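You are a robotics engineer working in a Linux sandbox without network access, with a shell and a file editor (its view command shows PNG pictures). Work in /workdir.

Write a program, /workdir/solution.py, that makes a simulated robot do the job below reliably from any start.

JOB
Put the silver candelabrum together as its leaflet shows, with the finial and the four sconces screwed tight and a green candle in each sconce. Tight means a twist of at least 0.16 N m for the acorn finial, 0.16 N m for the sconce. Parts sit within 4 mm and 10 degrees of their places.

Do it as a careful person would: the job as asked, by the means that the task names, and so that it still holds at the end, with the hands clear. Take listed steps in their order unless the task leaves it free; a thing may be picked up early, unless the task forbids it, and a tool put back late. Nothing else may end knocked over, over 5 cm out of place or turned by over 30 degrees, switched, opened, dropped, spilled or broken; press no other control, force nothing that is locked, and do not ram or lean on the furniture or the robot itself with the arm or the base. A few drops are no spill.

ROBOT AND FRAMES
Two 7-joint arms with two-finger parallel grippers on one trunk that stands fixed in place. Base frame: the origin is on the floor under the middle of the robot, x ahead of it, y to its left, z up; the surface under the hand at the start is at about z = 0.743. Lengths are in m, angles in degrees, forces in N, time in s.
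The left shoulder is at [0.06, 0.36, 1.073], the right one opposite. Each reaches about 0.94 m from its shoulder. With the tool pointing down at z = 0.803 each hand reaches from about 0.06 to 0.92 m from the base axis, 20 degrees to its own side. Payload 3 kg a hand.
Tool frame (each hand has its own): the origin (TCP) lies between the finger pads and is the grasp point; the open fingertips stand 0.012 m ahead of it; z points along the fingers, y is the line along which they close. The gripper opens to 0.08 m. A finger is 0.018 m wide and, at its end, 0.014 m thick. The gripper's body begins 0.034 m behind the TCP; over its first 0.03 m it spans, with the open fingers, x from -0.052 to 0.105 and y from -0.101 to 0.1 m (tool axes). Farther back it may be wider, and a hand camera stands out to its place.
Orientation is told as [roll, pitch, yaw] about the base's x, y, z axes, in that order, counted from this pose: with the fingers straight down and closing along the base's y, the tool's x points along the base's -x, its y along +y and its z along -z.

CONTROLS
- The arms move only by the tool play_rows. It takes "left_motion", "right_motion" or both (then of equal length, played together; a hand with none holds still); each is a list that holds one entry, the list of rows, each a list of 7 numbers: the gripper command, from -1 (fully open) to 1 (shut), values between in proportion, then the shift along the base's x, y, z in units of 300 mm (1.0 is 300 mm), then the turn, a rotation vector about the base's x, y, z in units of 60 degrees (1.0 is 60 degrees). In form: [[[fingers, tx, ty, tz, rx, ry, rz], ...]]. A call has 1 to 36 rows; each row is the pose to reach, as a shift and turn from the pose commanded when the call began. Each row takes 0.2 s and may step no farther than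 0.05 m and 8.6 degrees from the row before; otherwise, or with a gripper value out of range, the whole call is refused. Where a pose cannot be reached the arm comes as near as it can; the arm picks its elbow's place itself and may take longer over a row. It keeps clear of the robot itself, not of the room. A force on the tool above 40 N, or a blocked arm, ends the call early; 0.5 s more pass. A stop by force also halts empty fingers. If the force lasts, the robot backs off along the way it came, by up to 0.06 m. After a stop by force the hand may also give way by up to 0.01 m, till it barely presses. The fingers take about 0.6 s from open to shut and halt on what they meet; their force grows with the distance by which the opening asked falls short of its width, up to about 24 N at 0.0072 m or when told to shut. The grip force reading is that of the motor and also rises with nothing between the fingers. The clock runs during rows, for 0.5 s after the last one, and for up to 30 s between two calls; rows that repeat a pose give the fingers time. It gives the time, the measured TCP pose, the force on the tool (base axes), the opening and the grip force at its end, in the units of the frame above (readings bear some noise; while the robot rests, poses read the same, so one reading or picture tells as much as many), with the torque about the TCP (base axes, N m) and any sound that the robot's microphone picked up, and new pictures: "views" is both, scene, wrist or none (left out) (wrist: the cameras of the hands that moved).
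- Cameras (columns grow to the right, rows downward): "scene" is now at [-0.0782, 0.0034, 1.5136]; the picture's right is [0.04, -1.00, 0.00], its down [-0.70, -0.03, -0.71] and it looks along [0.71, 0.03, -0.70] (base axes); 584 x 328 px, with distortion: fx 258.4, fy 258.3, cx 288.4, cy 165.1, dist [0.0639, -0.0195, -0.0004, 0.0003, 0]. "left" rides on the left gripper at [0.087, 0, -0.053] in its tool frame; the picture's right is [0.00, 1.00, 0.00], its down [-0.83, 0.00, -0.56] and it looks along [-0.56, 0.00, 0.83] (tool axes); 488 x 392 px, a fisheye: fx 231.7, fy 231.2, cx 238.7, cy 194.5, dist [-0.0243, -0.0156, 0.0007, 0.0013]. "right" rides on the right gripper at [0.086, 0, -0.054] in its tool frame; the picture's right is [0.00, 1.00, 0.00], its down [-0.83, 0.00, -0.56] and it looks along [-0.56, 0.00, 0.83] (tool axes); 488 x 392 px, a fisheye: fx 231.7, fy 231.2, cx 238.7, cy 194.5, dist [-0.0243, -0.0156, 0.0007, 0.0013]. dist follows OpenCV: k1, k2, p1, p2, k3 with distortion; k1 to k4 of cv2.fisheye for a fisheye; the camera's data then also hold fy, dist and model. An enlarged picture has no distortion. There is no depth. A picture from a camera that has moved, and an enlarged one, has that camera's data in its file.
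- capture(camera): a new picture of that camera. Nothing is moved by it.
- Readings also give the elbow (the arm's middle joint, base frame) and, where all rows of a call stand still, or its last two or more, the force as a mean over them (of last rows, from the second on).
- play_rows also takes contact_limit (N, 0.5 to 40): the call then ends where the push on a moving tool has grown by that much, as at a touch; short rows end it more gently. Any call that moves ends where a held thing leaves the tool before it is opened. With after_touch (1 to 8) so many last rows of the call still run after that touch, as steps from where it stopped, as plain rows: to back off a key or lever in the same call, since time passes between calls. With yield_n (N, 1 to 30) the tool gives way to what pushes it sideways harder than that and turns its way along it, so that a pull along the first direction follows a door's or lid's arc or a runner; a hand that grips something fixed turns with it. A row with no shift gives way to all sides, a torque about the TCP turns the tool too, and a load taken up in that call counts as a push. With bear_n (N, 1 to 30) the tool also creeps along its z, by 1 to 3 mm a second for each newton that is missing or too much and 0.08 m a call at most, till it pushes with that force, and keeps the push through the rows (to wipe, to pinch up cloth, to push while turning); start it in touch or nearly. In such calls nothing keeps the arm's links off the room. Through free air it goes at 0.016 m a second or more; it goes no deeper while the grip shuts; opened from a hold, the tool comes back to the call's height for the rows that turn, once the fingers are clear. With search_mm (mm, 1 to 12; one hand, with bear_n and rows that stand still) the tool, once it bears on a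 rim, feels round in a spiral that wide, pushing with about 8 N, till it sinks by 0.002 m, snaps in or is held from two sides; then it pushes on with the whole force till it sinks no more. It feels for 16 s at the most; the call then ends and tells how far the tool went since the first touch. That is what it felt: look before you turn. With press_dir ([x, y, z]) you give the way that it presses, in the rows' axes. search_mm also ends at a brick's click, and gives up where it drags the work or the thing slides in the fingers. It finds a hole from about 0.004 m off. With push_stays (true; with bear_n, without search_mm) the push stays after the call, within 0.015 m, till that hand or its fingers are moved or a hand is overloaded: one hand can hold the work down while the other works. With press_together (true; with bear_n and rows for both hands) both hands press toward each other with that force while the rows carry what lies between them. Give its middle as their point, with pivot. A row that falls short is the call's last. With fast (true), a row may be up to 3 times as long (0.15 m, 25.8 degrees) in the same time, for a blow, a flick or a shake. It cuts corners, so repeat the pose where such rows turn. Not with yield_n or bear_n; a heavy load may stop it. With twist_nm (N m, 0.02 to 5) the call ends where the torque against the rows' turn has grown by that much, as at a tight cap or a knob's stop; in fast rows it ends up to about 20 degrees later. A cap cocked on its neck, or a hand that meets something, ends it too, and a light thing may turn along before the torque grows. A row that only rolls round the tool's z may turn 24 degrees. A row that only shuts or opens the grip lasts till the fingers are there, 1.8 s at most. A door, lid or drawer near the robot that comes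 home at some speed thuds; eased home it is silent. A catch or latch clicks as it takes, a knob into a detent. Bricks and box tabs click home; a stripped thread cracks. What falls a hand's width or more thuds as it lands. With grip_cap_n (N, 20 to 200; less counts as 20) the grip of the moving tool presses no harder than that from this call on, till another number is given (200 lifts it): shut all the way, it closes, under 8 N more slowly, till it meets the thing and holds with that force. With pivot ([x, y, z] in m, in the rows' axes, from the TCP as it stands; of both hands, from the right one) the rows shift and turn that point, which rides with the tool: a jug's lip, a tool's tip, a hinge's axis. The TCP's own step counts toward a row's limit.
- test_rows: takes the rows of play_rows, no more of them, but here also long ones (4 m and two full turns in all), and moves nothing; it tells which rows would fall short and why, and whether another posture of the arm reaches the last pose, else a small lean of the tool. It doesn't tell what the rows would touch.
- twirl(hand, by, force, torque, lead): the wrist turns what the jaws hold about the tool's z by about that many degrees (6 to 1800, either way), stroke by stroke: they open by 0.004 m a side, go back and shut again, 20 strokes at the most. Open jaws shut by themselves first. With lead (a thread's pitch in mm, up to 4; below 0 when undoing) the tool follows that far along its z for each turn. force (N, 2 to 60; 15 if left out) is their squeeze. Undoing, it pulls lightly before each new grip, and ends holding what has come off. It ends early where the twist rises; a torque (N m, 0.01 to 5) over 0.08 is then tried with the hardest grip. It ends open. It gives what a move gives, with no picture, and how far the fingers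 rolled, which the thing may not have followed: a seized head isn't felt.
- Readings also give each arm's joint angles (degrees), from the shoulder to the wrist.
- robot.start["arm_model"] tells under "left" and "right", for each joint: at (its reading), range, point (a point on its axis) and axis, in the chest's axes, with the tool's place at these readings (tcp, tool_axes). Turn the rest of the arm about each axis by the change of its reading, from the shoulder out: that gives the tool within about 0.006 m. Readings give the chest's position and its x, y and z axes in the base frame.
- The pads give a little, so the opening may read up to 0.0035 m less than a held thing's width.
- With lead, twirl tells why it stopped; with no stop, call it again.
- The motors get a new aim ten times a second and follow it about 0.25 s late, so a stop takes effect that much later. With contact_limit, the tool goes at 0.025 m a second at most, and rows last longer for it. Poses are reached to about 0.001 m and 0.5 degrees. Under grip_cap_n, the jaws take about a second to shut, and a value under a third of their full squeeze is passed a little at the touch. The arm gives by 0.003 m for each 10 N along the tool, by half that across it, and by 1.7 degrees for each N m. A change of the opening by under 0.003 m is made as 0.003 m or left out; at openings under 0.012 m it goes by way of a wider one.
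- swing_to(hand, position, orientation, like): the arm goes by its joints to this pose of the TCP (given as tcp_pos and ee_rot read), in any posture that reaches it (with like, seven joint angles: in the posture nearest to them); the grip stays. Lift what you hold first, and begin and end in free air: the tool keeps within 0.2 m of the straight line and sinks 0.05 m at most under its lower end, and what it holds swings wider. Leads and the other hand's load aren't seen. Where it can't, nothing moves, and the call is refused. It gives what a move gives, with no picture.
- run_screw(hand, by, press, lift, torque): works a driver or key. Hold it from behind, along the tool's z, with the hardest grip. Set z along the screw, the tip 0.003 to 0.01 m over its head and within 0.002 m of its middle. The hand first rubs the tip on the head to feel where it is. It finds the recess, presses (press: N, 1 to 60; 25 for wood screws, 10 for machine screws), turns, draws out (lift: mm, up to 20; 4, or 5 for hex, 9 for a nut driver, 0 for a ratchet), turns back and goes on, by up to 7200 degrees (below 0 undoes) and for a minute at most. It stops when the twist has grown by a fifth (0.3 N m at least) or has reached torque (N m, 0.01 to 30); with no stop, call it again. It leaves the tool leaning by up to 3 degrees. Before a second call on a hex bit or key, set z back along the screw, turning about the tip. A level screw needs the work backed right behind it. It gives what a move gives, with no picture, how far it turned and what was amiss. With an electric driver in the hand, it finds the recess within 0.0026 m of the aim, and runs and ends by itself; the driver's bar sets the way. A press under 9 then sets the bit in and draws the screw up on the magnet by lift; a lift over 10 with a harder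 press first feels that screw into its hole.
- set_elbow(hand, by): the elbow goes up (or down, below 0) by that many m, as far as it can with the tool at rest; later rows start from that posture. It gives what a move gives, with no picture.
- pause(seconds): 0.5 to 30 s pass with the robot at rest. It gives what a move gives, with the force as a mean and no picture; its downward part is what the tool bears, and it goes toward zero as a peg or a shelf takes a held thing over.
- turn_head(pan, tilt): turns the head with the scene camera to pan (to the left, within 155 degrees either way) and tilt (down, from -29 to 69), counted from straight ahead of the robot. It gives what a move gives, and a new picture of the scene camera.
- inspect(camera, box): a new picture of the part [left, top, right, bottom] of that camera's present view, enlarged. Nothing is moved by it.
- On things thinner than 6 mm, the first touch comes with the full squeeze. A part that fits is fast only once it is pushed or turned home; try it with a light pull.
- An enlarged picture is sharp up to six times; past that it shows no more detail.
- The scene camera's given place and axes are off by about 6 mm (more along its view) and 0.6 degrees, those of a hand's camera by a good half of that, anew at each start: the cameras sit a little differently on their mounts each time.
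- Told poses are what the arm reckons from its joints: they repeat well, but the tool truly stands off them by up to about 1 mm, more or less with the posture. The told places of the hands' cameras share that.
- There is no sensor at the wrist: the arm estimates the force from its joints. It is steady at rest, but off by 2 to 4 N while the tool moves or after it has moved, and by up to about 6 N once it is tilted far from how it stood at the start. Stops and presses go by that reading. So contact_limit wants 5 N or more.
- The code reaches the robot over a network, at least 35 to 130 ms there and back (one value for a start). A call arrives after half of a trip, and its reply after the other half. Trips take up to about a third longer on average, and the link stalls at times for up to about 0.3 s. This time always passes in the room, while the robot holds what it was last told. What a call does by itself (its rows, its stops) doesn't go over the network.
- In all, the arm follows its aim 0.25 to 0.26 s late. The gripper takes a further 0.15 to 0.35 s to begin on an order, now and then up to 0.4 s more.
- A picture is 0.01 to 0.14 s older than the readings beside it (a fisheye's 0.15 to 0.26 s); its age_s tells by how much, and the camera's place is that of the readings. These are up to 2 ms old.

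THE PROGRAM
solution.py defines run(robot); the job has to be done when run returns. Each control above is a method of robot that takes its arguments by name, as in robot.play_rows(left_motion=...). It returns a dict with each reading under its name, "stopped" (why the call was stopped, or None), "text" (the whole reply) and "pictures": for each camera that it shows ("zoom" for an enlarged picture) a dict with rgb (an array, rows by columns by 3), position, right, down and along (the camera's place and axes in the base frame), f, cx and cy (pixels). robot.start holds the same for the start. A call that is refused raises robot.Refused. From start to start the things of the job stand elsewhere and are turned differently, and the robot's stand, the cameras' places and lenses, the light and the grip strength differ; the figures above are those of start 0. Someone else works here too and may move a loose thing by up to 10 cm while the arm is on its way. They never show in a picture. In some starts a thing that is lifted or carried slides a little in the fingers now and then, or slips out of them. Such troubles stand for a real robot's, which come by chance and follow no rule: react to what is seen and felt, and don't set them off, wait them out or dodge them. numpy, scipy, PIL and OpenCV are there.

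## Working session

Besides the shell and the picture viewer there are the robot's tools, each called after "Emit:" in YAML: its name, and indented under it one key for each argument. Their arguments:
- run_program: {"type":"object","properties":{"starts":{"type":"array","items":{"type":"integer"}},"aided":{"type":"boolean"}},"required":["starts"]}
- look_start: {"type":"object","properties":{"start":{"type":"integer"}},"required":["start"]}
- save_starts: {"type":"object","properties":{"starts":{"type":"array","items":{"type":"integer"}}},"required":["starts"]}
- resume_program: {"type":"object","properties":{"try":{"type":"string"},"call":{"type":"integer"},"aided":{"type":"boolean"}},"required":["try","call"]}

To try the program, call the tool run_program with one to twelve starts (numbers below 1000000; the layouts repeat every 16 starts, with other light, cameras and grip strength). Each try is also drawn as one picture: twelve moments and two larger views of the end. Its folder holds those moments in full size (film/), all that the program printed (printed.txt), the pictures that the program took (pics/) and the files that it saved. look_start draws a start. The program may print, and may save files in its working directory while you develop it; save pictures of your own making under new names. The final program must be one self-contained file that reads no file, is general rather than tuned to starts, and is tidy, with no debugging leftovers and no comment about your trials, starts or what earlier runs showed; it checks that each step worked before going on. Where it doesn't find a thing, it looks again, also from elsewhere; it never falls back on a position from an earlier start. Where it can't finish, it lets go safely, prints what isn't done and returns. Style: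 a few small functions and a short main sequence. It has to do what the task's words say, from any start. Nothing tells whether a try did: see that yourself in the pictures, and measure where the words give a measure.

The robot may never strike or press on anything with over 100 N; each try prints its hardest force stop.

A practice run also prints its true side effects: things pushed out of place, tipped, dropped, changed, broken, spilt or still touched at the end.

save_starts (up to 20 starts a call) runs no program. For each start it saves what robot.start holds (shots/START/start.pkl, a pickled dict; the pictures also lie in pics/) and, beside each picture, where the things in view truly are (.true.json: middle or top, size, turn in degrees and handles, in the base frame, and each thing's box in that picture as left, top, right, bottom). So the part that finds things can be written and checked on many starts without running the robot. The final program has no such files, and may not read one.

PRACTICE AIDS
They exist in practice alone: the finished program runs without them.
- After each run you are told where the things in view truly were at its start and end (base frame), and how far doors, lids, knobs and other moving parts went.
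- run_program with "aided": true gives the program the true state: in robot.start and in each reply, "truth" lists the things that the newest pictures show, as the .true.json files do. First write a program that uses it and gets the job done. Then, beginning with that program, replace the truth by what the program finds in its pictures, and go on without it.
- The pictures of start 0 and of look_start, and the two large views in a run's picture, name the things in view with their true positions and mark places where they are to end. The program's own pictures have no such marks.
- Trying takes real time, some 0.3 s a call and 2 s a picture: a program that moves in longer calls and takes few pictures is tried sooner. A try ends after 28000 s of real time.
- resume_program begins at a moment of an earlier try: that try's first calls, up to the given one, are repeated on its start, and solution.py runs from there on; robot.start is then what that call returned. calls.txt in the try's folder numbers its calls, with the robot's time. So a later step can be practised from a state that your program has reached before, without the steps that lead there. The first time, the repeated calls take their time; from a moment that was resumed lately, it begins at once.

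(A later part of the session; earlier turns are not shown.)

View /workdir/tmp/m0.png

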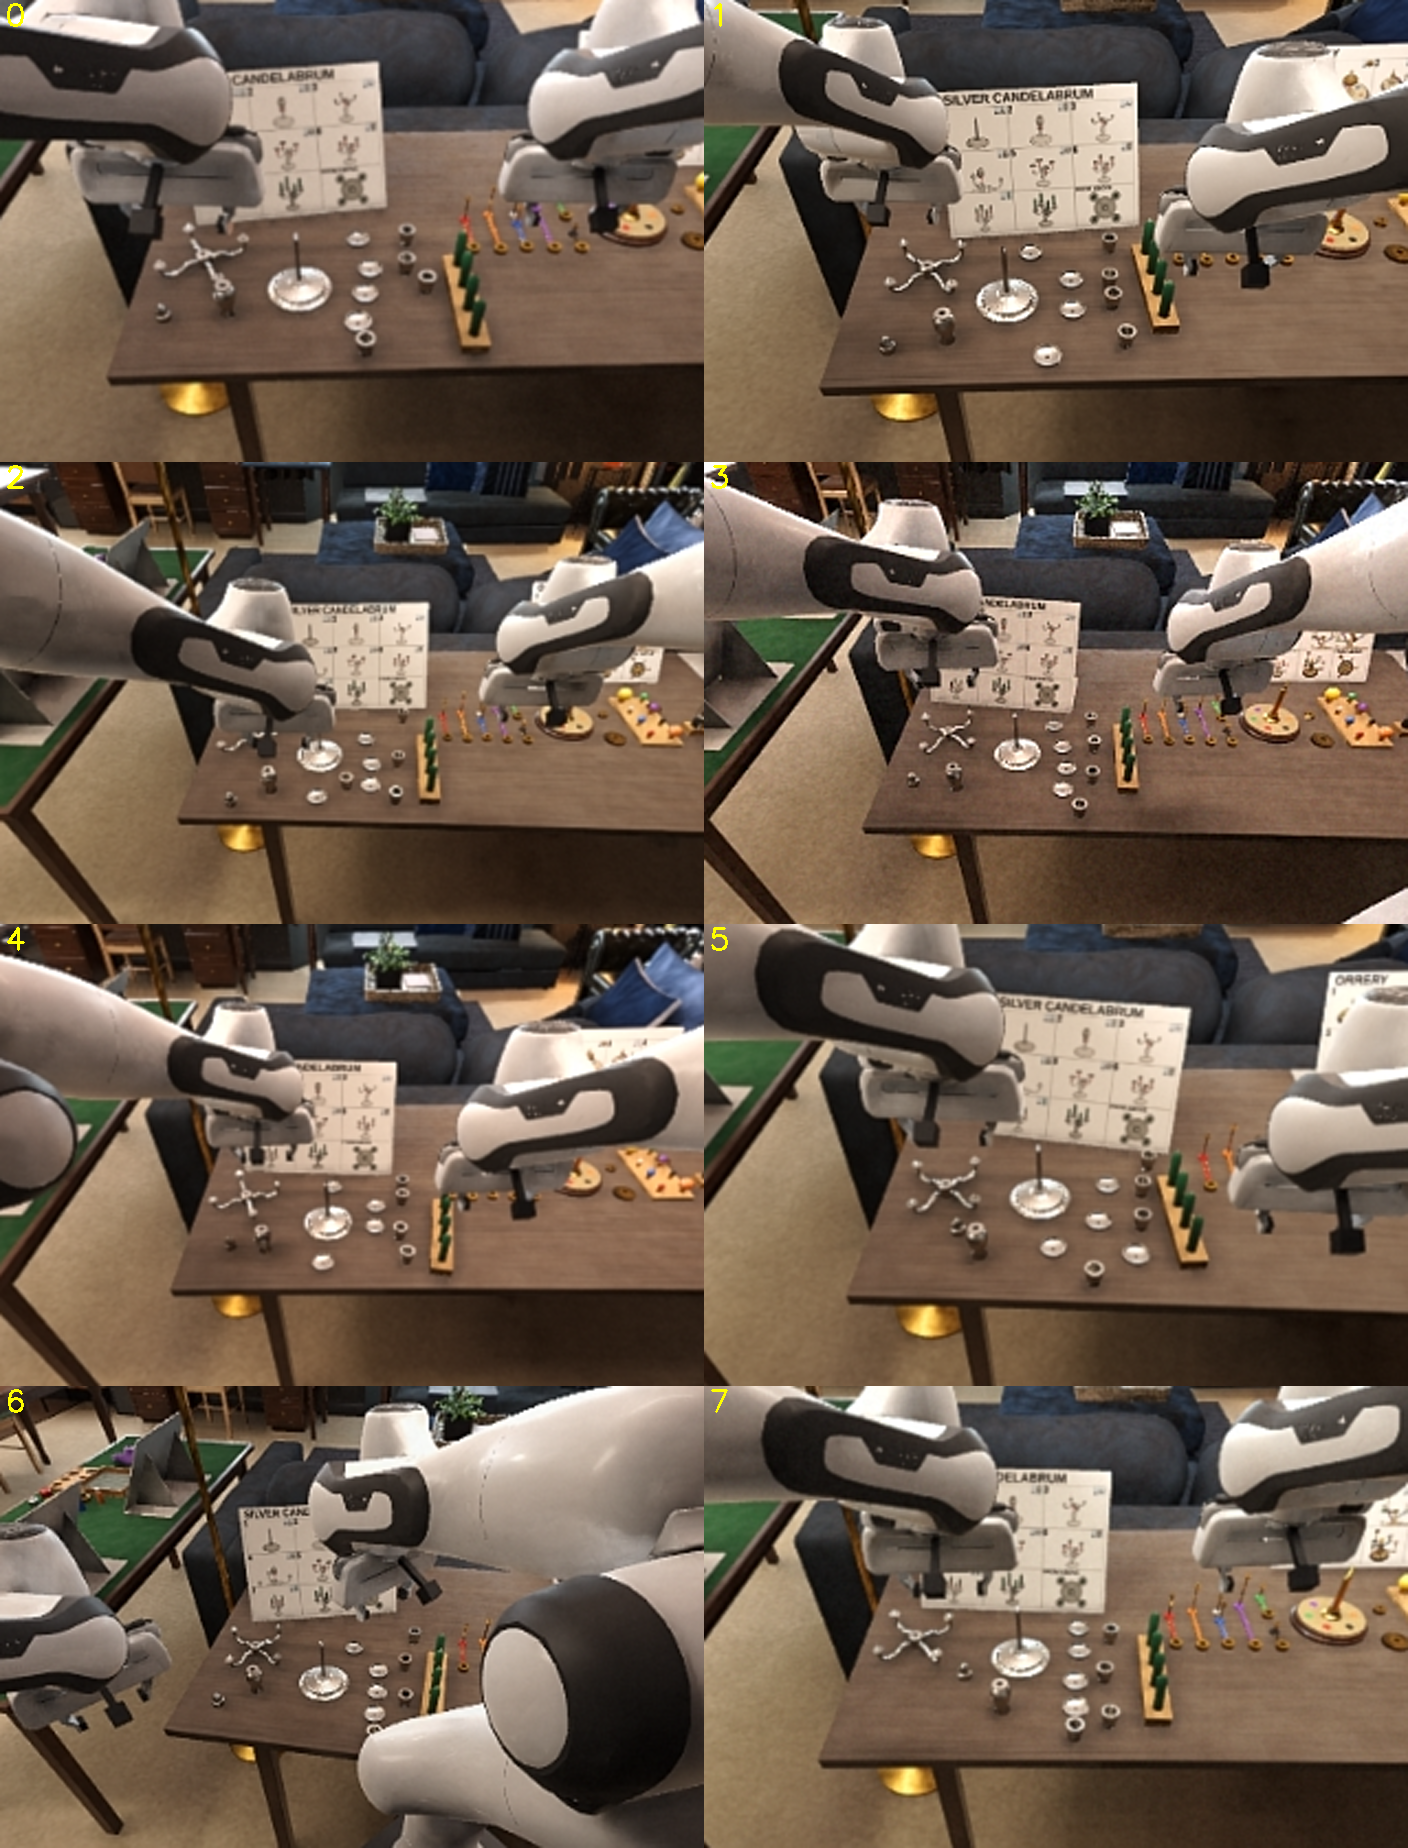

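View /workdir/tmp/m1.png

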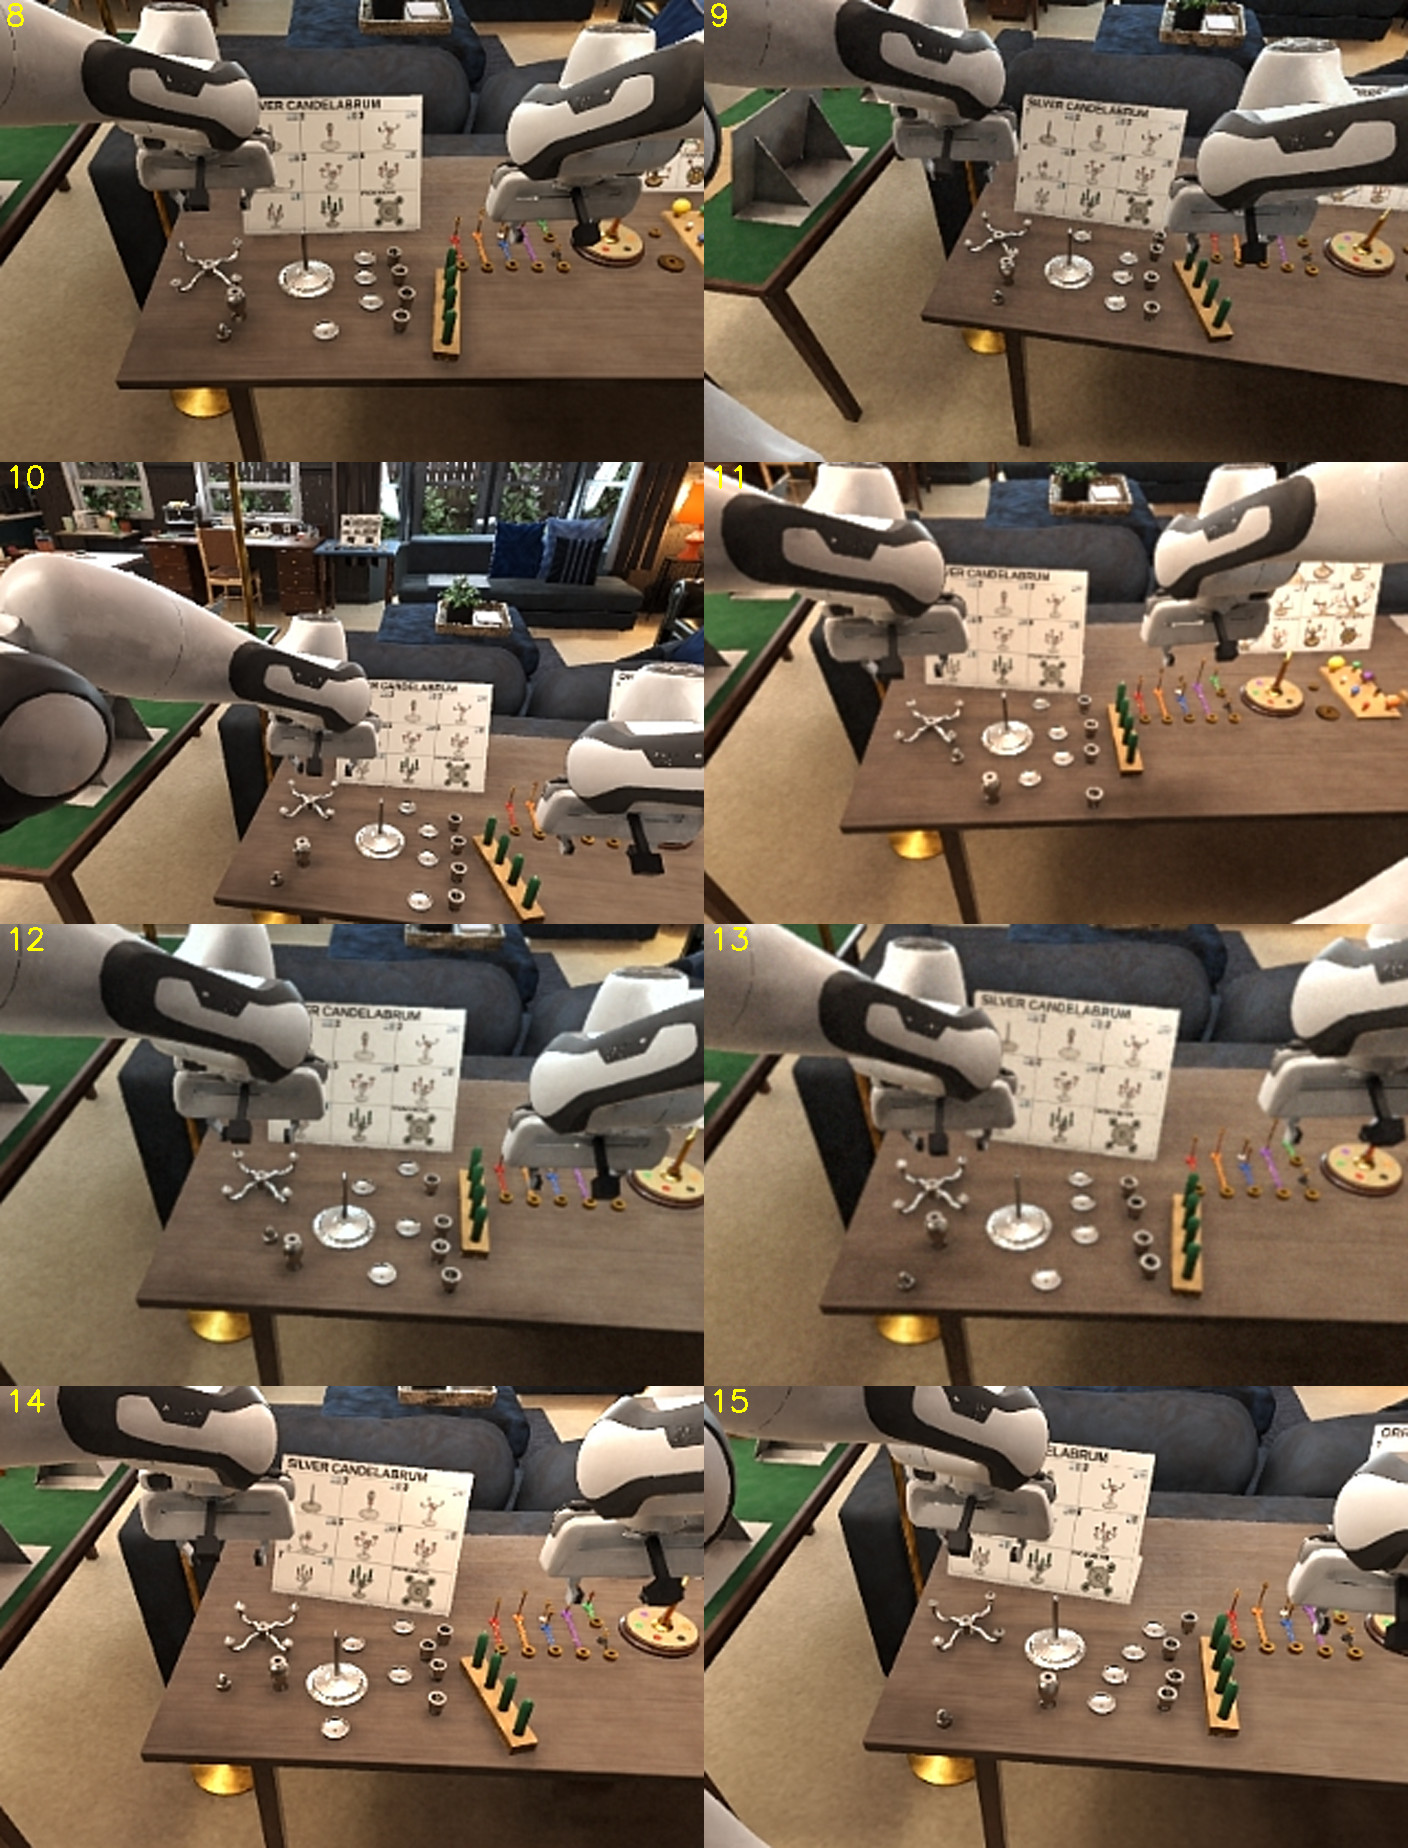

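```bash
cd /workdir; python3 -c "
import pickle, json
for s in range(16):
    d=pickle.load(open(f'shots/{s}/start.pkl','rb'))
    T={}
    for c in ['scene','left','right']:
        for t in json.load(open(f'shots/{s}/pics/000_{c}.true.json'))['things']:
            T[(t['name'],tuple(t['centre']))]=t
    print('==',s,d['left_tcp_pos'],d['right_tcp_pos'],d['head pan, tilt'],d['chest position'], d['left_ee_rot'], d['right_ee_rot'])
    N={}
    for (n,c),t in T.items(): N.setdefault(n,[]).append(t)
    for n,l in N.items(): print('  ',n,l[0]['size'],l[0]['foot_top_z'],[(t['centre'][0],t['centre'][1],t['yaw']) for t in l])
"
```

```text
== 0 [0.4646, 0.2226, 1.0933] [0.5627, -0.2648, 1.0407] [2.3, 44.5] [0.0001, -0.0001, 1.073] [-0.1, -0.1, 0.1] [0.0, 0.0, 0.0]
   candelabrum foot [0.12, 0.12, 0.141] [0.743, 0.884] [(0.712, 0.133, -82.0)]
   baluster stem [0.039, 0.039, 0.07] [0.743, 0.813] [(0.649, 0.259, -79.0)]
   four-armed branch [0.142, 0.142, 0.05] [0.74, 0.79] [(0.778, 0.331, -103.0)]
   drip pan [0.048, 0.048, 0.01] [0.743, 0.753] [(0.63, 0.018, -75.0), (0.705, 0.007, -101.0), (0.776, 0.0, -82.0), (0.868, 0.027, -94.0)]
   green candle [0.02, 0.019, 0.1] [0.748, 0.848] [(0.597, -0.184, -86.0), (0.657, -0.18, -86.0), (0.717, -0.176, -86.0), (0.777, -0.172, -86.0)]
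   acorn finial [0.026, 0.025, 0.038] [0.743, 0.781] [(0.627, 0.372, -104.0)]
   sconce [0.03, 0.029, 0.038] [0.743, 0.781] [(0.565, 0.003, -106.0), (0.725, -0.109, -74.0), (0.776, -0.072, -53.0), (0.866, -0.075, -72.0)]
== 1 [0.6387, 0.2629, 0.9922] [0.5011, -0.2107, 1.0184] [2.6, 44.0] [-0.0, 0.0001, 1.0731] [0.0, 0.0, -0.1] [0.0, 0.1, 0.0]
   candelabrum foot [0.12, 0.12, 0.141] [0.741, 0.882] [(0.702, 0.118, -90.0)]
   baluster stem [0.039, 0.039, 0.07] [0.741, 0.811] [(0.602, 0.221, -75.0)]
   four-armed branch [0.142, 0.142, 0.05] [0.738, 0.788] [(0.775, 0.286, -91.0)]
   drip pan [0.048, 0.048, 0.01] [0.741, 0.751] [(0.564, 0.035, -100.0), (0.68, -0.009, -95.0), (0.765, -0.005, -76.0), (0.849, 0.082, -122.0)]
   green candle [0.02, 0.019, 0.1] [0.746, 0.846] [(0.655, -0.178, -84.0), (0.715, -0.172, -84.0), (0.775, -0.166, -84.0), (0.834, -0.16, -84.0)]
   acorn finial [0.026, 0.025, 0.038] [0.741, 0.779] [(0.572, 0.322, -93.0)]
   sconce [0.03, 0.029, 0.038] [0.741, 0.779] [(0.6, -0.106, -77.0), (0.697, -0.086, -96.0), (0.752, -0.081, -48.0), (0.867, -0.085, -76.0)]
== 2 [0.5001, 0.1371, 1.0123] [0.5833, -0.3297, 1.0166] [1.2, 43.4] [-0.0001, -0.0001, 1.073] [0.0, 0.0, 0.0] [0.0, 0.0, 0.1]
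   candelabrum foot [0.12, 0.12, 0.141] [0.736, 0.877] [(0.759, 0.094, -75.0)]
   baluster stem [0.039, 0.039, 0.07] [0.736, 0.806] [(0.636, 0.208, -94.0)]
   four-armed branch [0.142, 0.142, 0.05] [0.733, 0.783] [(0.812, 0.285, -102.0)]
   drip pan [0.048, 0.048, 0.01] [0.736, 0.746] [(0.654, -0.039, -88.0), (0.611, 0.092, -123.0), (0.729, -0.043, -91.0), (0.831, -0.029, -120.0)]
   green candle [0.02, 0.019, 0.1] [0.741, 0.841] [(0.625, -0.182, -94.0), (0.685, -0.186, -94.0), (0.745, -0.19, -94.0), (0.804, -0.194, -94.0)]
   acorn finial [0.026, 0.025, 0.038] [0.736, 0.774] [(0.589, 0.296, -114.0)]
   sconce [0.03, 0.029, 0.038] [0.736, 0.774] [(0.605, -0.099, -108.0), (0.651, 0.021, -111.0), (0.733, -0.112, -108.0), (0.923, -0.138, -120.0)]
== 3 [0.617, 0.1387, 1.0726] [0.5862, -0.3448, 1.0171] [-5.0, 43.9] [0.0001, 0.0001, 1.073] [-0.1, 0.0, -0.1] [0.0, 0.0, 0.0]
   candelabrum foot [0.12, 0.12, 0.141] [0.744, 0.885] [(0.764, 0.022, -86.0)]
   baluster stem [0.039, 0.039, 0.07] [0.744, 0.814] [(0.661, 0.17, -93.0)]
   four-armed branch [0.142, 0.142, 0.05] [0.741, 0.791] [(0.846, 0.205, -85.0)]
   drip pan [0.048, 0.048, 0.01] [0.744, 0.754] [(0.633, -0.084, -96.0), (0.705, -0.1, -94.0), (0.784, -0.097, -122.0), (0.877, -0.082, -106.0)]
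   green candle [0.02, 0.019, 0.1] [0.749, 0.849] [(0.638, -0.239, -97.0), (0.698, -0.247, -97.0), (0.757, -0.255, -97.0), (0.817, -0.263, -97.0)]
   acorn finial [0.026, 0.025, 0.038] [0.744, 0.782] [(0.678, 0.274, -108.0)]
   sconce [0.03, 0.029, 0.038] [0.744, 0.782] [(0.558, -0.115, -73.0), (0.66, -0.158, -68.0), (0.772, -0.178, -89.0), (0.875, -0.182, -94.0)]
== 4 [0.6691, 0.1158, 0.9904] [0.4658, -0.2804, 1.0235] [-3.2, 43.9] [0.0001, -0.0, 1.073] [-0.1, 0.1, 0.1] [-0.1, 0.1, 0.0]
   candelabrum foot [0.12, 0.12, 0.141] [0.731, 0.872] [(0.729, -0.003, -107.0)]
   baluster stem [0.039, 0.039, 0.07] [0.731, 0.801] [(0.653, 0.151, -119.0)]
   four-armed branch [0.142, 0.142, 0.05] [0.728, 0.778] [(0.829, 0.211, -117.0)]
   drip pan [0.048, 0.048, 0.01] [0.731, 0.741] [(0.598, 0.013, -109.0), (0.709, -0.119, -91.0), (0.784, -0.129, -96.0), (0.872, -0.02, -123.0)]
   green candle [0.02, 0.019, 0.1] [0.736, 0.836] [(0.574, -0.258, -103.0), (0.633, -0.271, -103.0), (0.691, -0.284, -103.0), (0.75, -0.298, -103.0)]
   acorn finial [0.026, 0.025, 0.038] [0.731, 0.769] [(0.665, 0.234, -77.0)]
   sconce [0.03, 0.029, 0.038] [0.731, 0.769] [(0.594, -0.181, -80.0), (0.672, -0.176, -109.0), (0.797, -0.2, -78.0), (0.856, -0.209, -77.0)]
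== 5 [0.545, 0.1966, 1.066] [0.4524, -0.2621, 1.0178] [5.1, 43.9] [0.0, -0.0, 1.073] [0.0, 0.0, 0.0] [-0.1, 0.1, 0.1]
   candelabrum foot [0.12, 0.12, 0.141] [0.742, 0.883] [(0.781, 0.106, -93.0)]
   baluster stem [0.039, 0.039, 0.07] [0.742, 0.812] [(0.623, 0.203, -84.0)]
   four-armed branch [0.142, 0.142, 0.05] [0.739, 0.789] [(0.786, 0.299, -80.0)]
   drip pan [0.048, 0.048, 0.01] [0.742, 0.752] [(0.639, -0.085, -100.0), (0.646, 0.068, -54.0), (0.722, -0.014, -88.0), (0.832, -0.031, -121.0)]
   green candle [0.02, 0.019, 0.1] [0.747, 0.847] [(0.643, -0.182, -83.0), (0.703, -0.174, -83.0), (0.762, -0.166, -83.0), (0.822, -0.159, -83.0)]
   acorn finial [0.026, 0.025, 0.038] [0.742, 0.78] [(0.677, 0.253, -85.0)]
   sconce [0.03, 0.029, 0.038] [0.742, 0.78] [(0.573, -0.009, -54.0), (0.717, -0.096, -94.0), (0.814, -0.1, -84.0), (0.902, -0.115, -87.0)]
== 6 [0.4807, -0.0647, 1.0096] [0.3486, -0.4971, 1.0798] [-39.6, 45.2] [-0.0, 0.0, 1.0732] [0.0, 0.0, 0.0] [0.0, 0.0, 0.0]
   candelabrum foot [0.12, 0.12, 0.141] [0.73, 0.871] [(0.541, -0.497, -123.0)]
   baluster stem [0.039, 0.039, 0.07] [0.73, 0.8] [(0.633, -0.36, -143.0)]
   four-armed branch [0.142, 0.142, 0.05] [0.727, 0.777] [(0.751, -0.432, -125.0)]
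   drip pan [0.048, 0.048, 0.01] [0.73, 0.74] [(0.385, -0.525, -111.0), (0.434, -0.578, -137.0), (0.485, -0.628, -129.0), (0.594, -0.64, -122.0)]
   green candle [0.02, 0.019, 0.1] [0.735, 0.835] [(0.295, -0.618, -141.0), (0.332, -0.665, -141.0), (0.37, -0.712, -141.0), (0.407, -0.758, -141.0)]
   acorn finial [0.026, 0.025, 0.038] [0.73, 0.768] [(0.65, -0.265, -129.0)]
   sconce [0.03, 0.029, 0.038] [0.73, 0.768] [(0.331, -0.475, -120.0), (0.365, -0.603, -130.0), (0.454, -0.69, -140.0), (0.515, -0.787, -127.0)]
== 7 [0.5837, 0.1167, 1.0604] [0.5442, -0.317, 1.0804] [-2.2, 44.4] [-0.0, 0.0001, 1.073] [0.0, 0.0, 0.0] [0.0, 0.1, -0.1]
   candelabrum foot [0.12, 0.12, 0.141] [0.745, 0.886] [(0.774, 0.027, -107.0)]
   baluster stem [0.039, 0.039, 0.07] [0.745, 0.815] [(0.634, 0.063, -59.0)]
   four-armed branch [0.142, 0.142, 0.05] [0.742, 0.792] [(0.831, 0.248, -97.0)]
   drip pan [0.048, 0.048, 0.01] [0.745, 0.755] [(0.627, -0.077, -97.0), (0.698, -0.081, -93.0), (0.789, -0.096, -94.0), (0.865, -0.101, -102.0)]
   green candle [0.02, 0.019, 0.1] [0.75, 0.85] [(0.603, -0.226, -96.0), (0.663, -0.232, -96.0), (0.722, -0.238, -96.0), (0.782, -0.245, -96.0)]
   acorn finial [0.026, 0.025, 0.038] [0.745, 0.783] [(0.726, 0.14, -124.0)]
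   sconce [0.03, 0.029, 0.038] [0.745, 0.783] [(0.558, -0.069, -125.0), (0.586, -0.136, -89.0), (0.704, -0.14, -76.0), (0.823, -0.166, -84.0)]
== 8 [0.6697, 0.1668, 1.024] [0.5575, -0.3417, 1.0253] [-3.2, 43.7] [-0.0001, 0.0002, 1.073] [0.0, 0.0, -0.1] [0.0, 0.0, -0.2]
   candelabrum foot [0.12, 0.12, 0.141] [0.738, 0.879] [(0.795, 0.034, -123.0)]
   baluster stem [0.039, 0.039, 0.07] [0.738, 0.808] [(0.693, 0.169, -109.0)]
   four-armed branch [0.142, 0.142, 0.05] [0.735, 0.785] [(0.828, 0.243, -86.0)]
   drip pan [0.048, 0.048, 0.01] [0.738, 0.748] [(0.638, -0.002, -95.0), (0.715, -0.098, -89.0), (0.792, -0.093, -94.0), (0.857, -0.097, -95.0)]
   green candle [0.02, 0.019, 0.1] [0.743, 0.843] [(0.583, -0.227, -102.0), (0.642, -0.239, -102.0), (0.701, -0.252, -102.0), (0.759, -0.265, -102.0)]
   acorn finial [0.026, 0.025, 0.038] [0.738, 0.776] [(0.637, 0.193, -126.0)]
   sconce [0.03, 0.029, 0.038] [0.738, 0.776] [(0.643, -0.149, -77.0), (0.705, -0.169, -82.0), (0.776, -0.163, -95.0), (0.839, -0.159, -64.0)]
== 9 [0.6086, 0.2138, 1.0699] [0.467, -0.2267, 1.0446] [2.9, 46.7] [0.0001, -0.0, 1.0729] [0.0, 0.0, 0.0] [0.0, 0.0, 0.0]
   candelabrum foot [0.12, 0.12, 0.141] [0.734, 0.875] [(0.712, 0.018, -96.0)]
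   baluster stem [0.039, 0.039, 0.07] [0.734, 0.804] [(0.672, 0.164, -80.0)]
   four-armed branch [0.142, 0.142, 0.05] [0.732, 0.781] [(0.817, 0.206, -101.0)]
   drip pan [0.048, 0.048, 0.01] [0.734, 0.744] [(0.613, -0.093, -128.0), (0.7, -0.112, -96.0), (0.77, -0.131, -89.0), (0.851, -0.011, -131.0)]
   green candle [0.02, 0.019, 0.1] [0.739, 0.839] [(0.546, -0.305, -78.0), (0.605, -0.292, -78.0), (0.663, -0.28, -78.0), (0.722, -0.267, -78.0)]
   acorn finial [0.026, 0.025, 0.038] [0.734, 0.772] [(0.605, 0.178, -132.0)]
   sconce [0.03, 0.029, 0.038] [0.734, 0.772] [(0.578, -0.168, -98.0), (0.673, -0.175, -94.0), (0.777, -0.196, -87.0), (0.828, -0.21, -82.0)]
== 10 [0.6085, 0.1276, 1.0407] [0.4438, -0.3117, 1.0381] [6.1, 34.1] [-0.0002, 0.0, 1.0731] [-0.1, 0.0, 0.2] [-0.1, 0.0, 0.1]
   candelabrum foot [0.12, 0.12, 0.141] [0.742, 0.883] [(0.727, 0.016, -78.0)]
   baluster stem [0.039, 0.039, 0.07] [0.742, 0.812] [(0.642, 0.19, -80.0)]
   four-armed branch [0.142, 0.142, 0.05] [0.739, 0.789] [(0.846, 0.21, -88.0)]
   drip pan [0.048, 0.048, 0.01] [0.742, 0.752] [(0.556, -0.075, -84.0), (0.68, -0.098, -98.0), (0.775, -0.105, -95.0), (0.861, -0.052, -97.0)]
   green candle [0.02, 0.019, 0.1] [0.747, 0.847] [(0.554, -0.288, -74.0), (0.611, -0.271, -74.0), (0.669, -0.254, -74.0), (0.727, -0.237, -74.0)]
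   acorn finial [0.026, 0.025, 0.038] [0.742, 0.78] [(0.579, 0.237, -90.0)]
   sconce [0.03, 0.029, 0.038] [0.742, 0.78] [(0.552, -0.146, -66.0), (0.63, -0.16, -97.0), (0.715, -0.167, -95.0), (0.795, -0.168, -119.0)]
== 11 [0.5893, 0.1381, 1.07] [0.5986, -0.3471, 1.0499] [-7.2, 44.1] [0.0, -0.0001, 1.0731] [0.0, 0.0, -0.1] [0.0, 0.0, 0.0]
   candelabrum foot [0.12, 0.12, 0.141] [0.738, 0.879] [(0.776, -0.011, -101.0)]
   baluster stem [0.039, 0.039, 0.07] [0.738, 0.808] [(0.589, 0.034, -73.0)]
   four-armed branch [0.142, 0.142, 0.05] [0.735, 0.785] [(0.837, 0.168, -99.0)]
   drip pan [0.048, 0.048, 0.01] [0.738, 0.748] [(0.635, -0.05, -96.0), (0.688, -0.132, -84.0), (0.775, -0.132, -130.0), (0.895, -0.104, -73.0)]
   green candle [0.02, 0.019, 0.1] [0.743, 0.843] [(0.64, -0.275, -95.0), (0.7, -0.281, -95.0), (0.76, -0.287, -95.0), (0.819, -0.292, -95.0)]
   acorn finial [0.026, 0.025, 0.038] [0.738, 0.776] [(0.716, 0.107, -102.0)]
   sconce [0.03, 0.029, 0.038] [0.738, 0.776] [(0.547, -0.175, -93.0), (0.676, -0.194, -71.0), (0.762, -0.211, -117.0), (0.858, -0.213, -113.0)]
== 12 [0.5953, 0.1466, 1.0432] [0.5478, -0.2975, 1.0076] [1.4, 43.3] [-0.0, -0.0, 1.073] [0.0, 0.0, 0.0] [0.0, -0.1, 0.1]
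   candelabrum foot [0.12, 0.12, 0.141] [0.745, 0.886] [(0.71, 0.021, -86.0)]
   baluster stem [0.039, 0.039, 0.07] [0.745, 0.815] [(0.611, 0.109, -92.0)]
   four-armed branch [0.142, 0.142, 0.05] [0.742, 0.792] [(0.835, 0.197, -91.0)]
   drip pan [0.048, 0.048, 0.01] [0.745, 0.755] [(0.59, -0.05, -84.0), (0.831, -0.015, -65.0), (0.712, -0.102, -94.0), (0.899, -0.112, -95.0)]
   green candle [0.02, 0.019, 0.1] [0.75, 0.85] [(0.668, -0.223, -95.0), (0.727, -0.229, -95.0), (0.787, -0.234, -95.0), (0.847, -0.24, -95.0)]
   acorn finial [0.026, 0.025, 0.038] [0.745, 0.783] [(0.672, 0.16, -57.0)]
   sconce [0.03, 0.029, 0.038] [0.745, 0.783] [(0.567, -0.166, -72.0), (0.634, -0.155, -75.0), (0.701, -0.165, -101.0), (0.826, -0.155, -114.0)]
== 13 [0.6411, 0.1187, 0.9795] [0.5215, -0.382, 1.0725] [-2.8, 44.3] [0.0001, 0.0002, 1.0729] [0.0, -0.1, 0.0] [0.0, 0.0, 0.0]
   candelabrum foot [0.12, 0.12, 0.141] [0.732, 0.873] [(0.703, 0.022, -79.0)]
   baluster stem [0.039, 0.039, 0.07] [0.732, 0.802] [(0.667, 0.167, -66.0)]
   four-armed branch [0.142, 0.142, 0.05] [0.729, 0.779] [(0.805, 0.192, -85.0)]
   drip pan [0.048, 0.048, 0.01] [0.732, 0.742] [(0.572, -0.025, -123.0), (0.677, -0.101, -90.0), (0.766, -0.102, -81.0), (0.838, -0.104, -103.0)]
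   green candle [0.02, 0.019, 0.1] [0.737, 0.837] [(0.557, -0.262, -102.0), (0.615, -0.274, -102.0), (0.674, -0.286, -102.0), (0.733, -0.299, -102.0)]
   acorn finial [0.026, 0.025, 0.038] [0.732, 0.77] [(0.568, 0.212, -107.0)]
   sconce [0.03, 0.029, 0.038] [0.732, 0.77] [(0.58, -0.203, -102.0), (0.637, -0.199, -87.0), (0.731, -0.2, -63.0), (0.789, -0.194, -82.0)]
== 14 [0.6362, 0.1634, 1.0838] [0.524, -0.349, 1.0939] [-0.9, 43.5] [0.0001, 0.0001, 1.0731] [0.0, 0.0, 0.0] [0.0, 0.0, 0.0]
   candelabrum foot [0.12, 0.12, 0.141] [0.747, 0.888] [(0.712, 0.008, -109.0)]
   baluster stem [0.039, 0.039, 0.07] [0.747, 0.817] [(0.71, 0.12, -84.0)]
   four-armed branch [0.142, 0.142, 0.05] [0.744, 0.794] [(0.866, 0.167, -93.0)]
   drip pan [0.048, 0.048, 0.01] [0.747, 0.757] [(0.595, 0.012, -84.0), (0.832, -0.025, -98.0), (0.735, -0.117, -87.0), (0.89, -0.137, -111.0)]
   green candle [0.02, 0.019, 0.1] [0.752, 0.852] [(0.568, -0.31, -77.0), (0.627, -0.297, -77.0), (0.685, -0.283, -77.0), (0.744, -0.27, -77.0)]
   acorn finial [0.026, 0.025, 0.038] [0.747, 0.785] [(0.708, 0.23, -130.0)]
   sconce [0.03, 0.029, 0.038] [0.747, 0.785] [(0.642, -0.177, -80.0), (0.733, -0.19, -103.0), (0.792, -0.177, -111.0), (0.843, -0.218, -104.0)]
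== 15 [0.6108, 0.2539, 1.0536] [0.5426, -0.2527, 1.048] [11.6, 45.5] [-0.0001, -0.0, 1.073] [0.1, 0.0, -0.1] [0.0, 0.0, 0.0]
   candelabrum foot [0.12, 0.12, 0.141] [0.737, 0.878] [(0.761, 0.177, -102.0)]
   baluster stem [0.039, 0.039, 0.07] [0.737, 0.807] [(0.616, 0.161, -63.0)]
   four-armed branch [0.142, 0.142, 0.05] [0.735, 0.784] [(0.783, 0.367, -66.0)]
   drip pan [0.048, 0.048, 0.01] [0.737, 0.747] [(0.632, 0.065, -67.0), (0.71, 0.051, -87.0), (0.781, 0.023, -90.0), (0.858, -0.012, -89.0)]
   green candle [0.02, 0.019, 0.1] [0.742, 0.842] [(0.631, -0.145, -85.0), (0.691, -0.14, -85.0), (0.75, -0.134, -85.0), (0.81, -0.129, -85.0)]
   acorn finial [0.026, 0.025, 0.038] [0.737, 0.775] [(0.534, 0.329, -79.0)]
   sconce [0.03, 0.029, 0.038] [0.737, 0.775] [(0.653, -0.047, -75.0), (0.7, -0.057, -83.0), (0.786, -0.046, -105.0), (0.876, -0.077, -59.0)]
```

```bash
cd /workdir; cat > solution.py <<'EOF'
import numpy as np, pickle
def run(robot):
    s=robot.start
    print([k for k in dir(robot) if not k.startswith('__')])
    print(s.get('truth'))
    r=robot.inspect(camera='scene',box=[235,62,335,142])
    print({k:v for k,v in r.items() if k not in('pictures','truth')})
    print({c:{a:(b if a!='rgb' else b.shape) for a,b in p.items()} for c,p in r['pictures'].items()})
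    for (x,y) in [(238,65),(282,65),(238,100),(282,100)]:
        robot.inspect(camera='scene',box=[x,y,x+52,y+40])
    robot.inspect(camera='scene',box=[200,130,290,200])
    robot.inspect(camera='scene',box=[265,125,355,200])
EOF
```

```text
(no output)
```

Emit:
run_program:
  starts: [1]
  aided: true

```text
start 1: the program ran to its end; ended at 0 s after 7 calls; force stops 0; side effects: none; picture: runs/002_start1/film.png
truly, at the start (base frame, m): candelabrum foot middle [0.702, 0.118, 0.811], turned -90.0 degrees; baluster stem middle [0.602, 0.221, 0.776], turned -75.0 degrees; four-armed branch middle [0.775, 0.286, 0.763], turned -91.0 degrees; drip pan middle [0.564, 0.035, 0.746], turned -100.0 degrees; green candle middle [0.655, -0.178, 0.796], turned -84.0 degrees; drip pan middle [0.68, -0.009, 0.746], turned -95.0 degrees; green candle middle [0.715, -0.172, 0.796], turned -84.0 degrees; drip pan middle [0.765, -0.005, 0.746], turned -76.0 degrees; green candle middle [0.775, -0.166, 0.796], turned -84.0 degrees; drip pan middle [0.849, 0.082, 0.746], turned -122.0 degrees; green candle middle [0.834, -0.16, 0.796], turned -84.0 degrees; acorn finial middle [0.572, 0.322, 0.76], turned -93.0 degrees; sconce middle [0.6, -0.106, 0.76], turned -77.0 degrees; sconce middle [0.697, -0.086, 0.76], turned -96.0 degrees; sconce middle [0.752, -0.081, 0.76], turned -48.0 degrees; sconce middle [0.867, -0.085, 0.76], turned -76.0 degrees
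truly, at the end (base frame, m): candelabrum foot middle [0.702, 0.118, 0.811], turned -90.0 degrees; baluster stem middle [0.602, 0.221, 0.776], turned -75.0 degrees; four-armed branch middle [0.775, 0.286, 0.763], turned -91.0 degrees; drip pan middle [0.564, 0.035, 0.746], turned -100.0 degrees; green candle middle [0.655, -0.178, 0.796], turned -84.0 degrees; drip pan middle [0.68, -0.009, 0.746], turned -95.0 degrees; green candle middle [0.715, -0.172, 0.796], turned -84.0 degrees; drip pan middle [0.765, -0.005, 0.746], turned -76.0 degrees; green candle middle [0.775, -0.166, 0.796], turned -84.0 degrees; drip pan middle [0.849, 0.082, 0.746], turned -122.0 degrees; green candle middle [0.834, -0.16, 0.796], turned -84.0 degrees; acorn finial middle [0.572, 0.322, 0.76], turned -93.0 degrees; sconce middle [0.6, -0.106, 0.76], turned -77.0 degrees; sconce middle [0.697, -0.086, 0.76], turned -96.0 degrees; sconce middle [0.752, -0.081, 0.76], turned -48.0 degrees; sconce middle [0.867, -0.085, 0.76], turned -76.0 degrees
tem', 'centre': [0.602, 0.221, 0.776], 'size': [0.039, 0.039, 0.07], 'yaw': -75.0, 'tilt': 0, 'foot_top_z': [0.741, 0.811]}, {'name': 'four-armed branch', 'centre': [0.775, 0.286, 0.763], 'size': [0.142, 0.142, 0.05], 'yaw': -91.0, 'tilt': 0, 'foot_top_z': [0.738, 0.788]}, {'name': 'drip pan', 'centre': [0.564, 0.035, 0.746], 'size': [0.048, 0.048, 0.01], 'yaw': -100.0, 'tilt': 0, 'foot_top_z': [0.741, 0.751]}, {'name': 'green candle', 'centre': [0.655, -0.178, 0.796], 'size': [0.02, 0.019, 0.1], 'yaw': -84.0, 'tilt': 0, 'foot_top_z': [0.746, 0.846]}, {'name': 'drip pan', 'centre': [0.68, -0.009, 0.746], 'size': [0.048, 0.048, 0.01], 'yaw': -95.0, 'tilt': 0, 'foot_top_z': [0.741, 0.751]}, {'name': 'green candle', 'centre': [0.715, -0.172, 0.796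], 'size': [0.02, 0.019, 0.1], 'yaw': -84.0, 'tilt': 0, 'foot_top_z': [0.746, 0.846]}, {'name': 'drip pan', 'centre': [0.765, -0.005, 0.746], 'size': [0.048, 0.048, 0.01], 'yaw': -76.0, 'tilt': 0, 'foot_top_z': [0.741, 0.751]}, {'name': 'green candle', 'centre': [0.775, -0.166, 0.796], 'size': [0.02, 0.019, 0.1], 'yaw': -84.0, 'tilt': 0, 'foot_top_z': [0.746, 0.846]}, {'name': 'drip pan', 'centre': [0.849, 0.082, 0.746], 'size': [0.048, 0.048, 0.01], 'yaw': -122.0, 'tilt': 0, 'foot_top_z': [0.741, 0.751]}, {'name': 'green candle', 'centre': [0.834, -0.16, 0.796], 'size': [0.02, 0.019, 0.1], 'yaw': -84.0, 'tilt': 0, 'foot_top_z': [0.746, 0.846]}, {'name': 'acorn finial', 'centre': [0.572, 0.322, 0.76], 'size': [0.026, 0.025, 0.038], 'yaw': -93.0, 'tilt': 0, 'foot_top_z': [0.741, 0.779]}, {'name': 'sconce', 'centre': [0.6, -0.106, 0.76], 'size': [0.03, 0.029, 0.038], 'yaw': -77.0, 'tilt': 0, 'foot_top_z': [0.741, 0.779]}, {'name': 'sconce', 'centre': [0.697, -0.086, 0.76], 'size': [0.03, 0.029, 0.038], 'yaw': -96.0, 'tilt': 0, 'foot_top_z': [0.741, 0.779]}, {'name': 'sconce', 'centre': [0.752, -0.081, 0.76], 'size': [0.03, 0.029, 0.038], 'yaw': -48.0, 'tilt': 0, 'foot_top_z': [0.741, 0.779]}, {'name': 'sconce', 'centre': [0.867, -0.085, 0.76], 'size': [0.03, 0.029, 0.038], 'yaw': -76.0, 'tilt': 0, 'foot_top_z': [0.741, 0.779]}]
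{'stopped': None, 'text': '4.14 times; it has an f, cx and cy of its own', '4.14 times; it has an f, cx and cy of its own': ''}
{'zoom': {'position': array([-0.0778,  0.0038,  1.5145]), 'right': array([ 0.0446, -0.999 ,  0.    ]), 'down': array([-0.6936, -0.031 , -0.7197]), 'along': array([ 0.719 ,  0.0321, -0.6943]), 'f': 1053.8, 'cx': 305.9, 'cy': 422.8, 'age_s': 0.018, 'rgb': (327, 584, 3)}}
```

```bash
cd /workdir; ls -R runs/002_start1; cat runs/002_start1/calls.txt; head -c 600 runs/002_start1/printed.txt; python3 -c "
import cv2,glob,numpy as np
f=sorted(glob.glob('runs/002_start1/pics/*zoom*.png'))
print(f)
ims=[cv2.imread(x) for x in f]
print([i.shape for i in ims])
ims=[cv2.resize(i,(876,492),interpolation=cv2.INTER_CUBIC) for i in ims]
cv2.imwrite('tmp/a.png',np.vstack([np.hstack(ims[1:3]),np.hstack(ims[3:5]),np.hstack(ims[5:7])]))
"
```

```text
runs/002_start1:
calls.txt
film
film.png
pics
printed.txt
solution.py

runs/002_start1/film:
00_0s.png
01_0s.png
02_0s.png
03_0s.png
04_0s.png
05_0s.png
06_0s.png
07_0s.png
08_0s.png
09_0s.png
10_0s.png
11_0s.png

runs/002_start1/pics:
000_left.json
000_left.png
000_right.json
000_right.png
000_scene.json
000_scene.png
001_zoom.json
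001_zoom.png
002_zoom.json
002_zoom.png
003_zoom.json
003_zoom.png
004_zoom.json
004_zoom.png
005_zoom.json
005_zoom.png
006_zoom.json
006_zoom.png
007_zoom.json
007_zoom.png
1 0.0 s inspect
2 0.1 s inspect
3 0.2 s inspect
4 0.2 s inspect
5 0.3 s inspect
6 0.3 s inspect
7 0.4 s inspect
['Refused', '_answer', '_n', 'start']
[{'name': 'candelabrum foot', 'centre': [0.702, 0.118, 0.811], 'size': [0.12, 0.12, 0.141], 'yaw': -90.0, 'tilt': 0, 'foot_top_z': [0.741, 0.882]}, {'name': 'baluster stem', 'centre': [0.602, 0.221, 0.776], 'size': [0.039, 0.039, 0.07], 'yaw': -75.0, 'tilt': 0, 'foot_top_z': [0.741, 0.811]}, {'name': 'four-armed branch', 'centre': [0.775, 0.286, 0.763], 'size': [0.142, 0.142, 0.05], 'yaw': -91.0, 'tilt': 0, 'foot_top_z': [0.738, 0.788]}, {'name': 'drip pan', 'centre': [0.564, 0.035, 0.746], 'size': [0.048, 0.048, 0.01], 'yaw': -100.0, 'tilt': 0, 'foot_top_['runs/002_start1/pics/001_zoom.png', 'runs/002_start1/pics/002_zoom.png', 'runs/002_start1/pics/003_zoom.png', 'runs/002_start1/pics/004_zoom.png', 'runs/002_start1/pics/005_zoom.png', 'runs/002_start1/pics/006_zoom.png', 'runs/002_start1/pics/007_zoom.png']
[(327, 584, 3), (327, 584, 3), (327, 584, 3), (327, 584, 3), (327, 584, 3), (327, 584, 3), (327, 584, 3)]
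```

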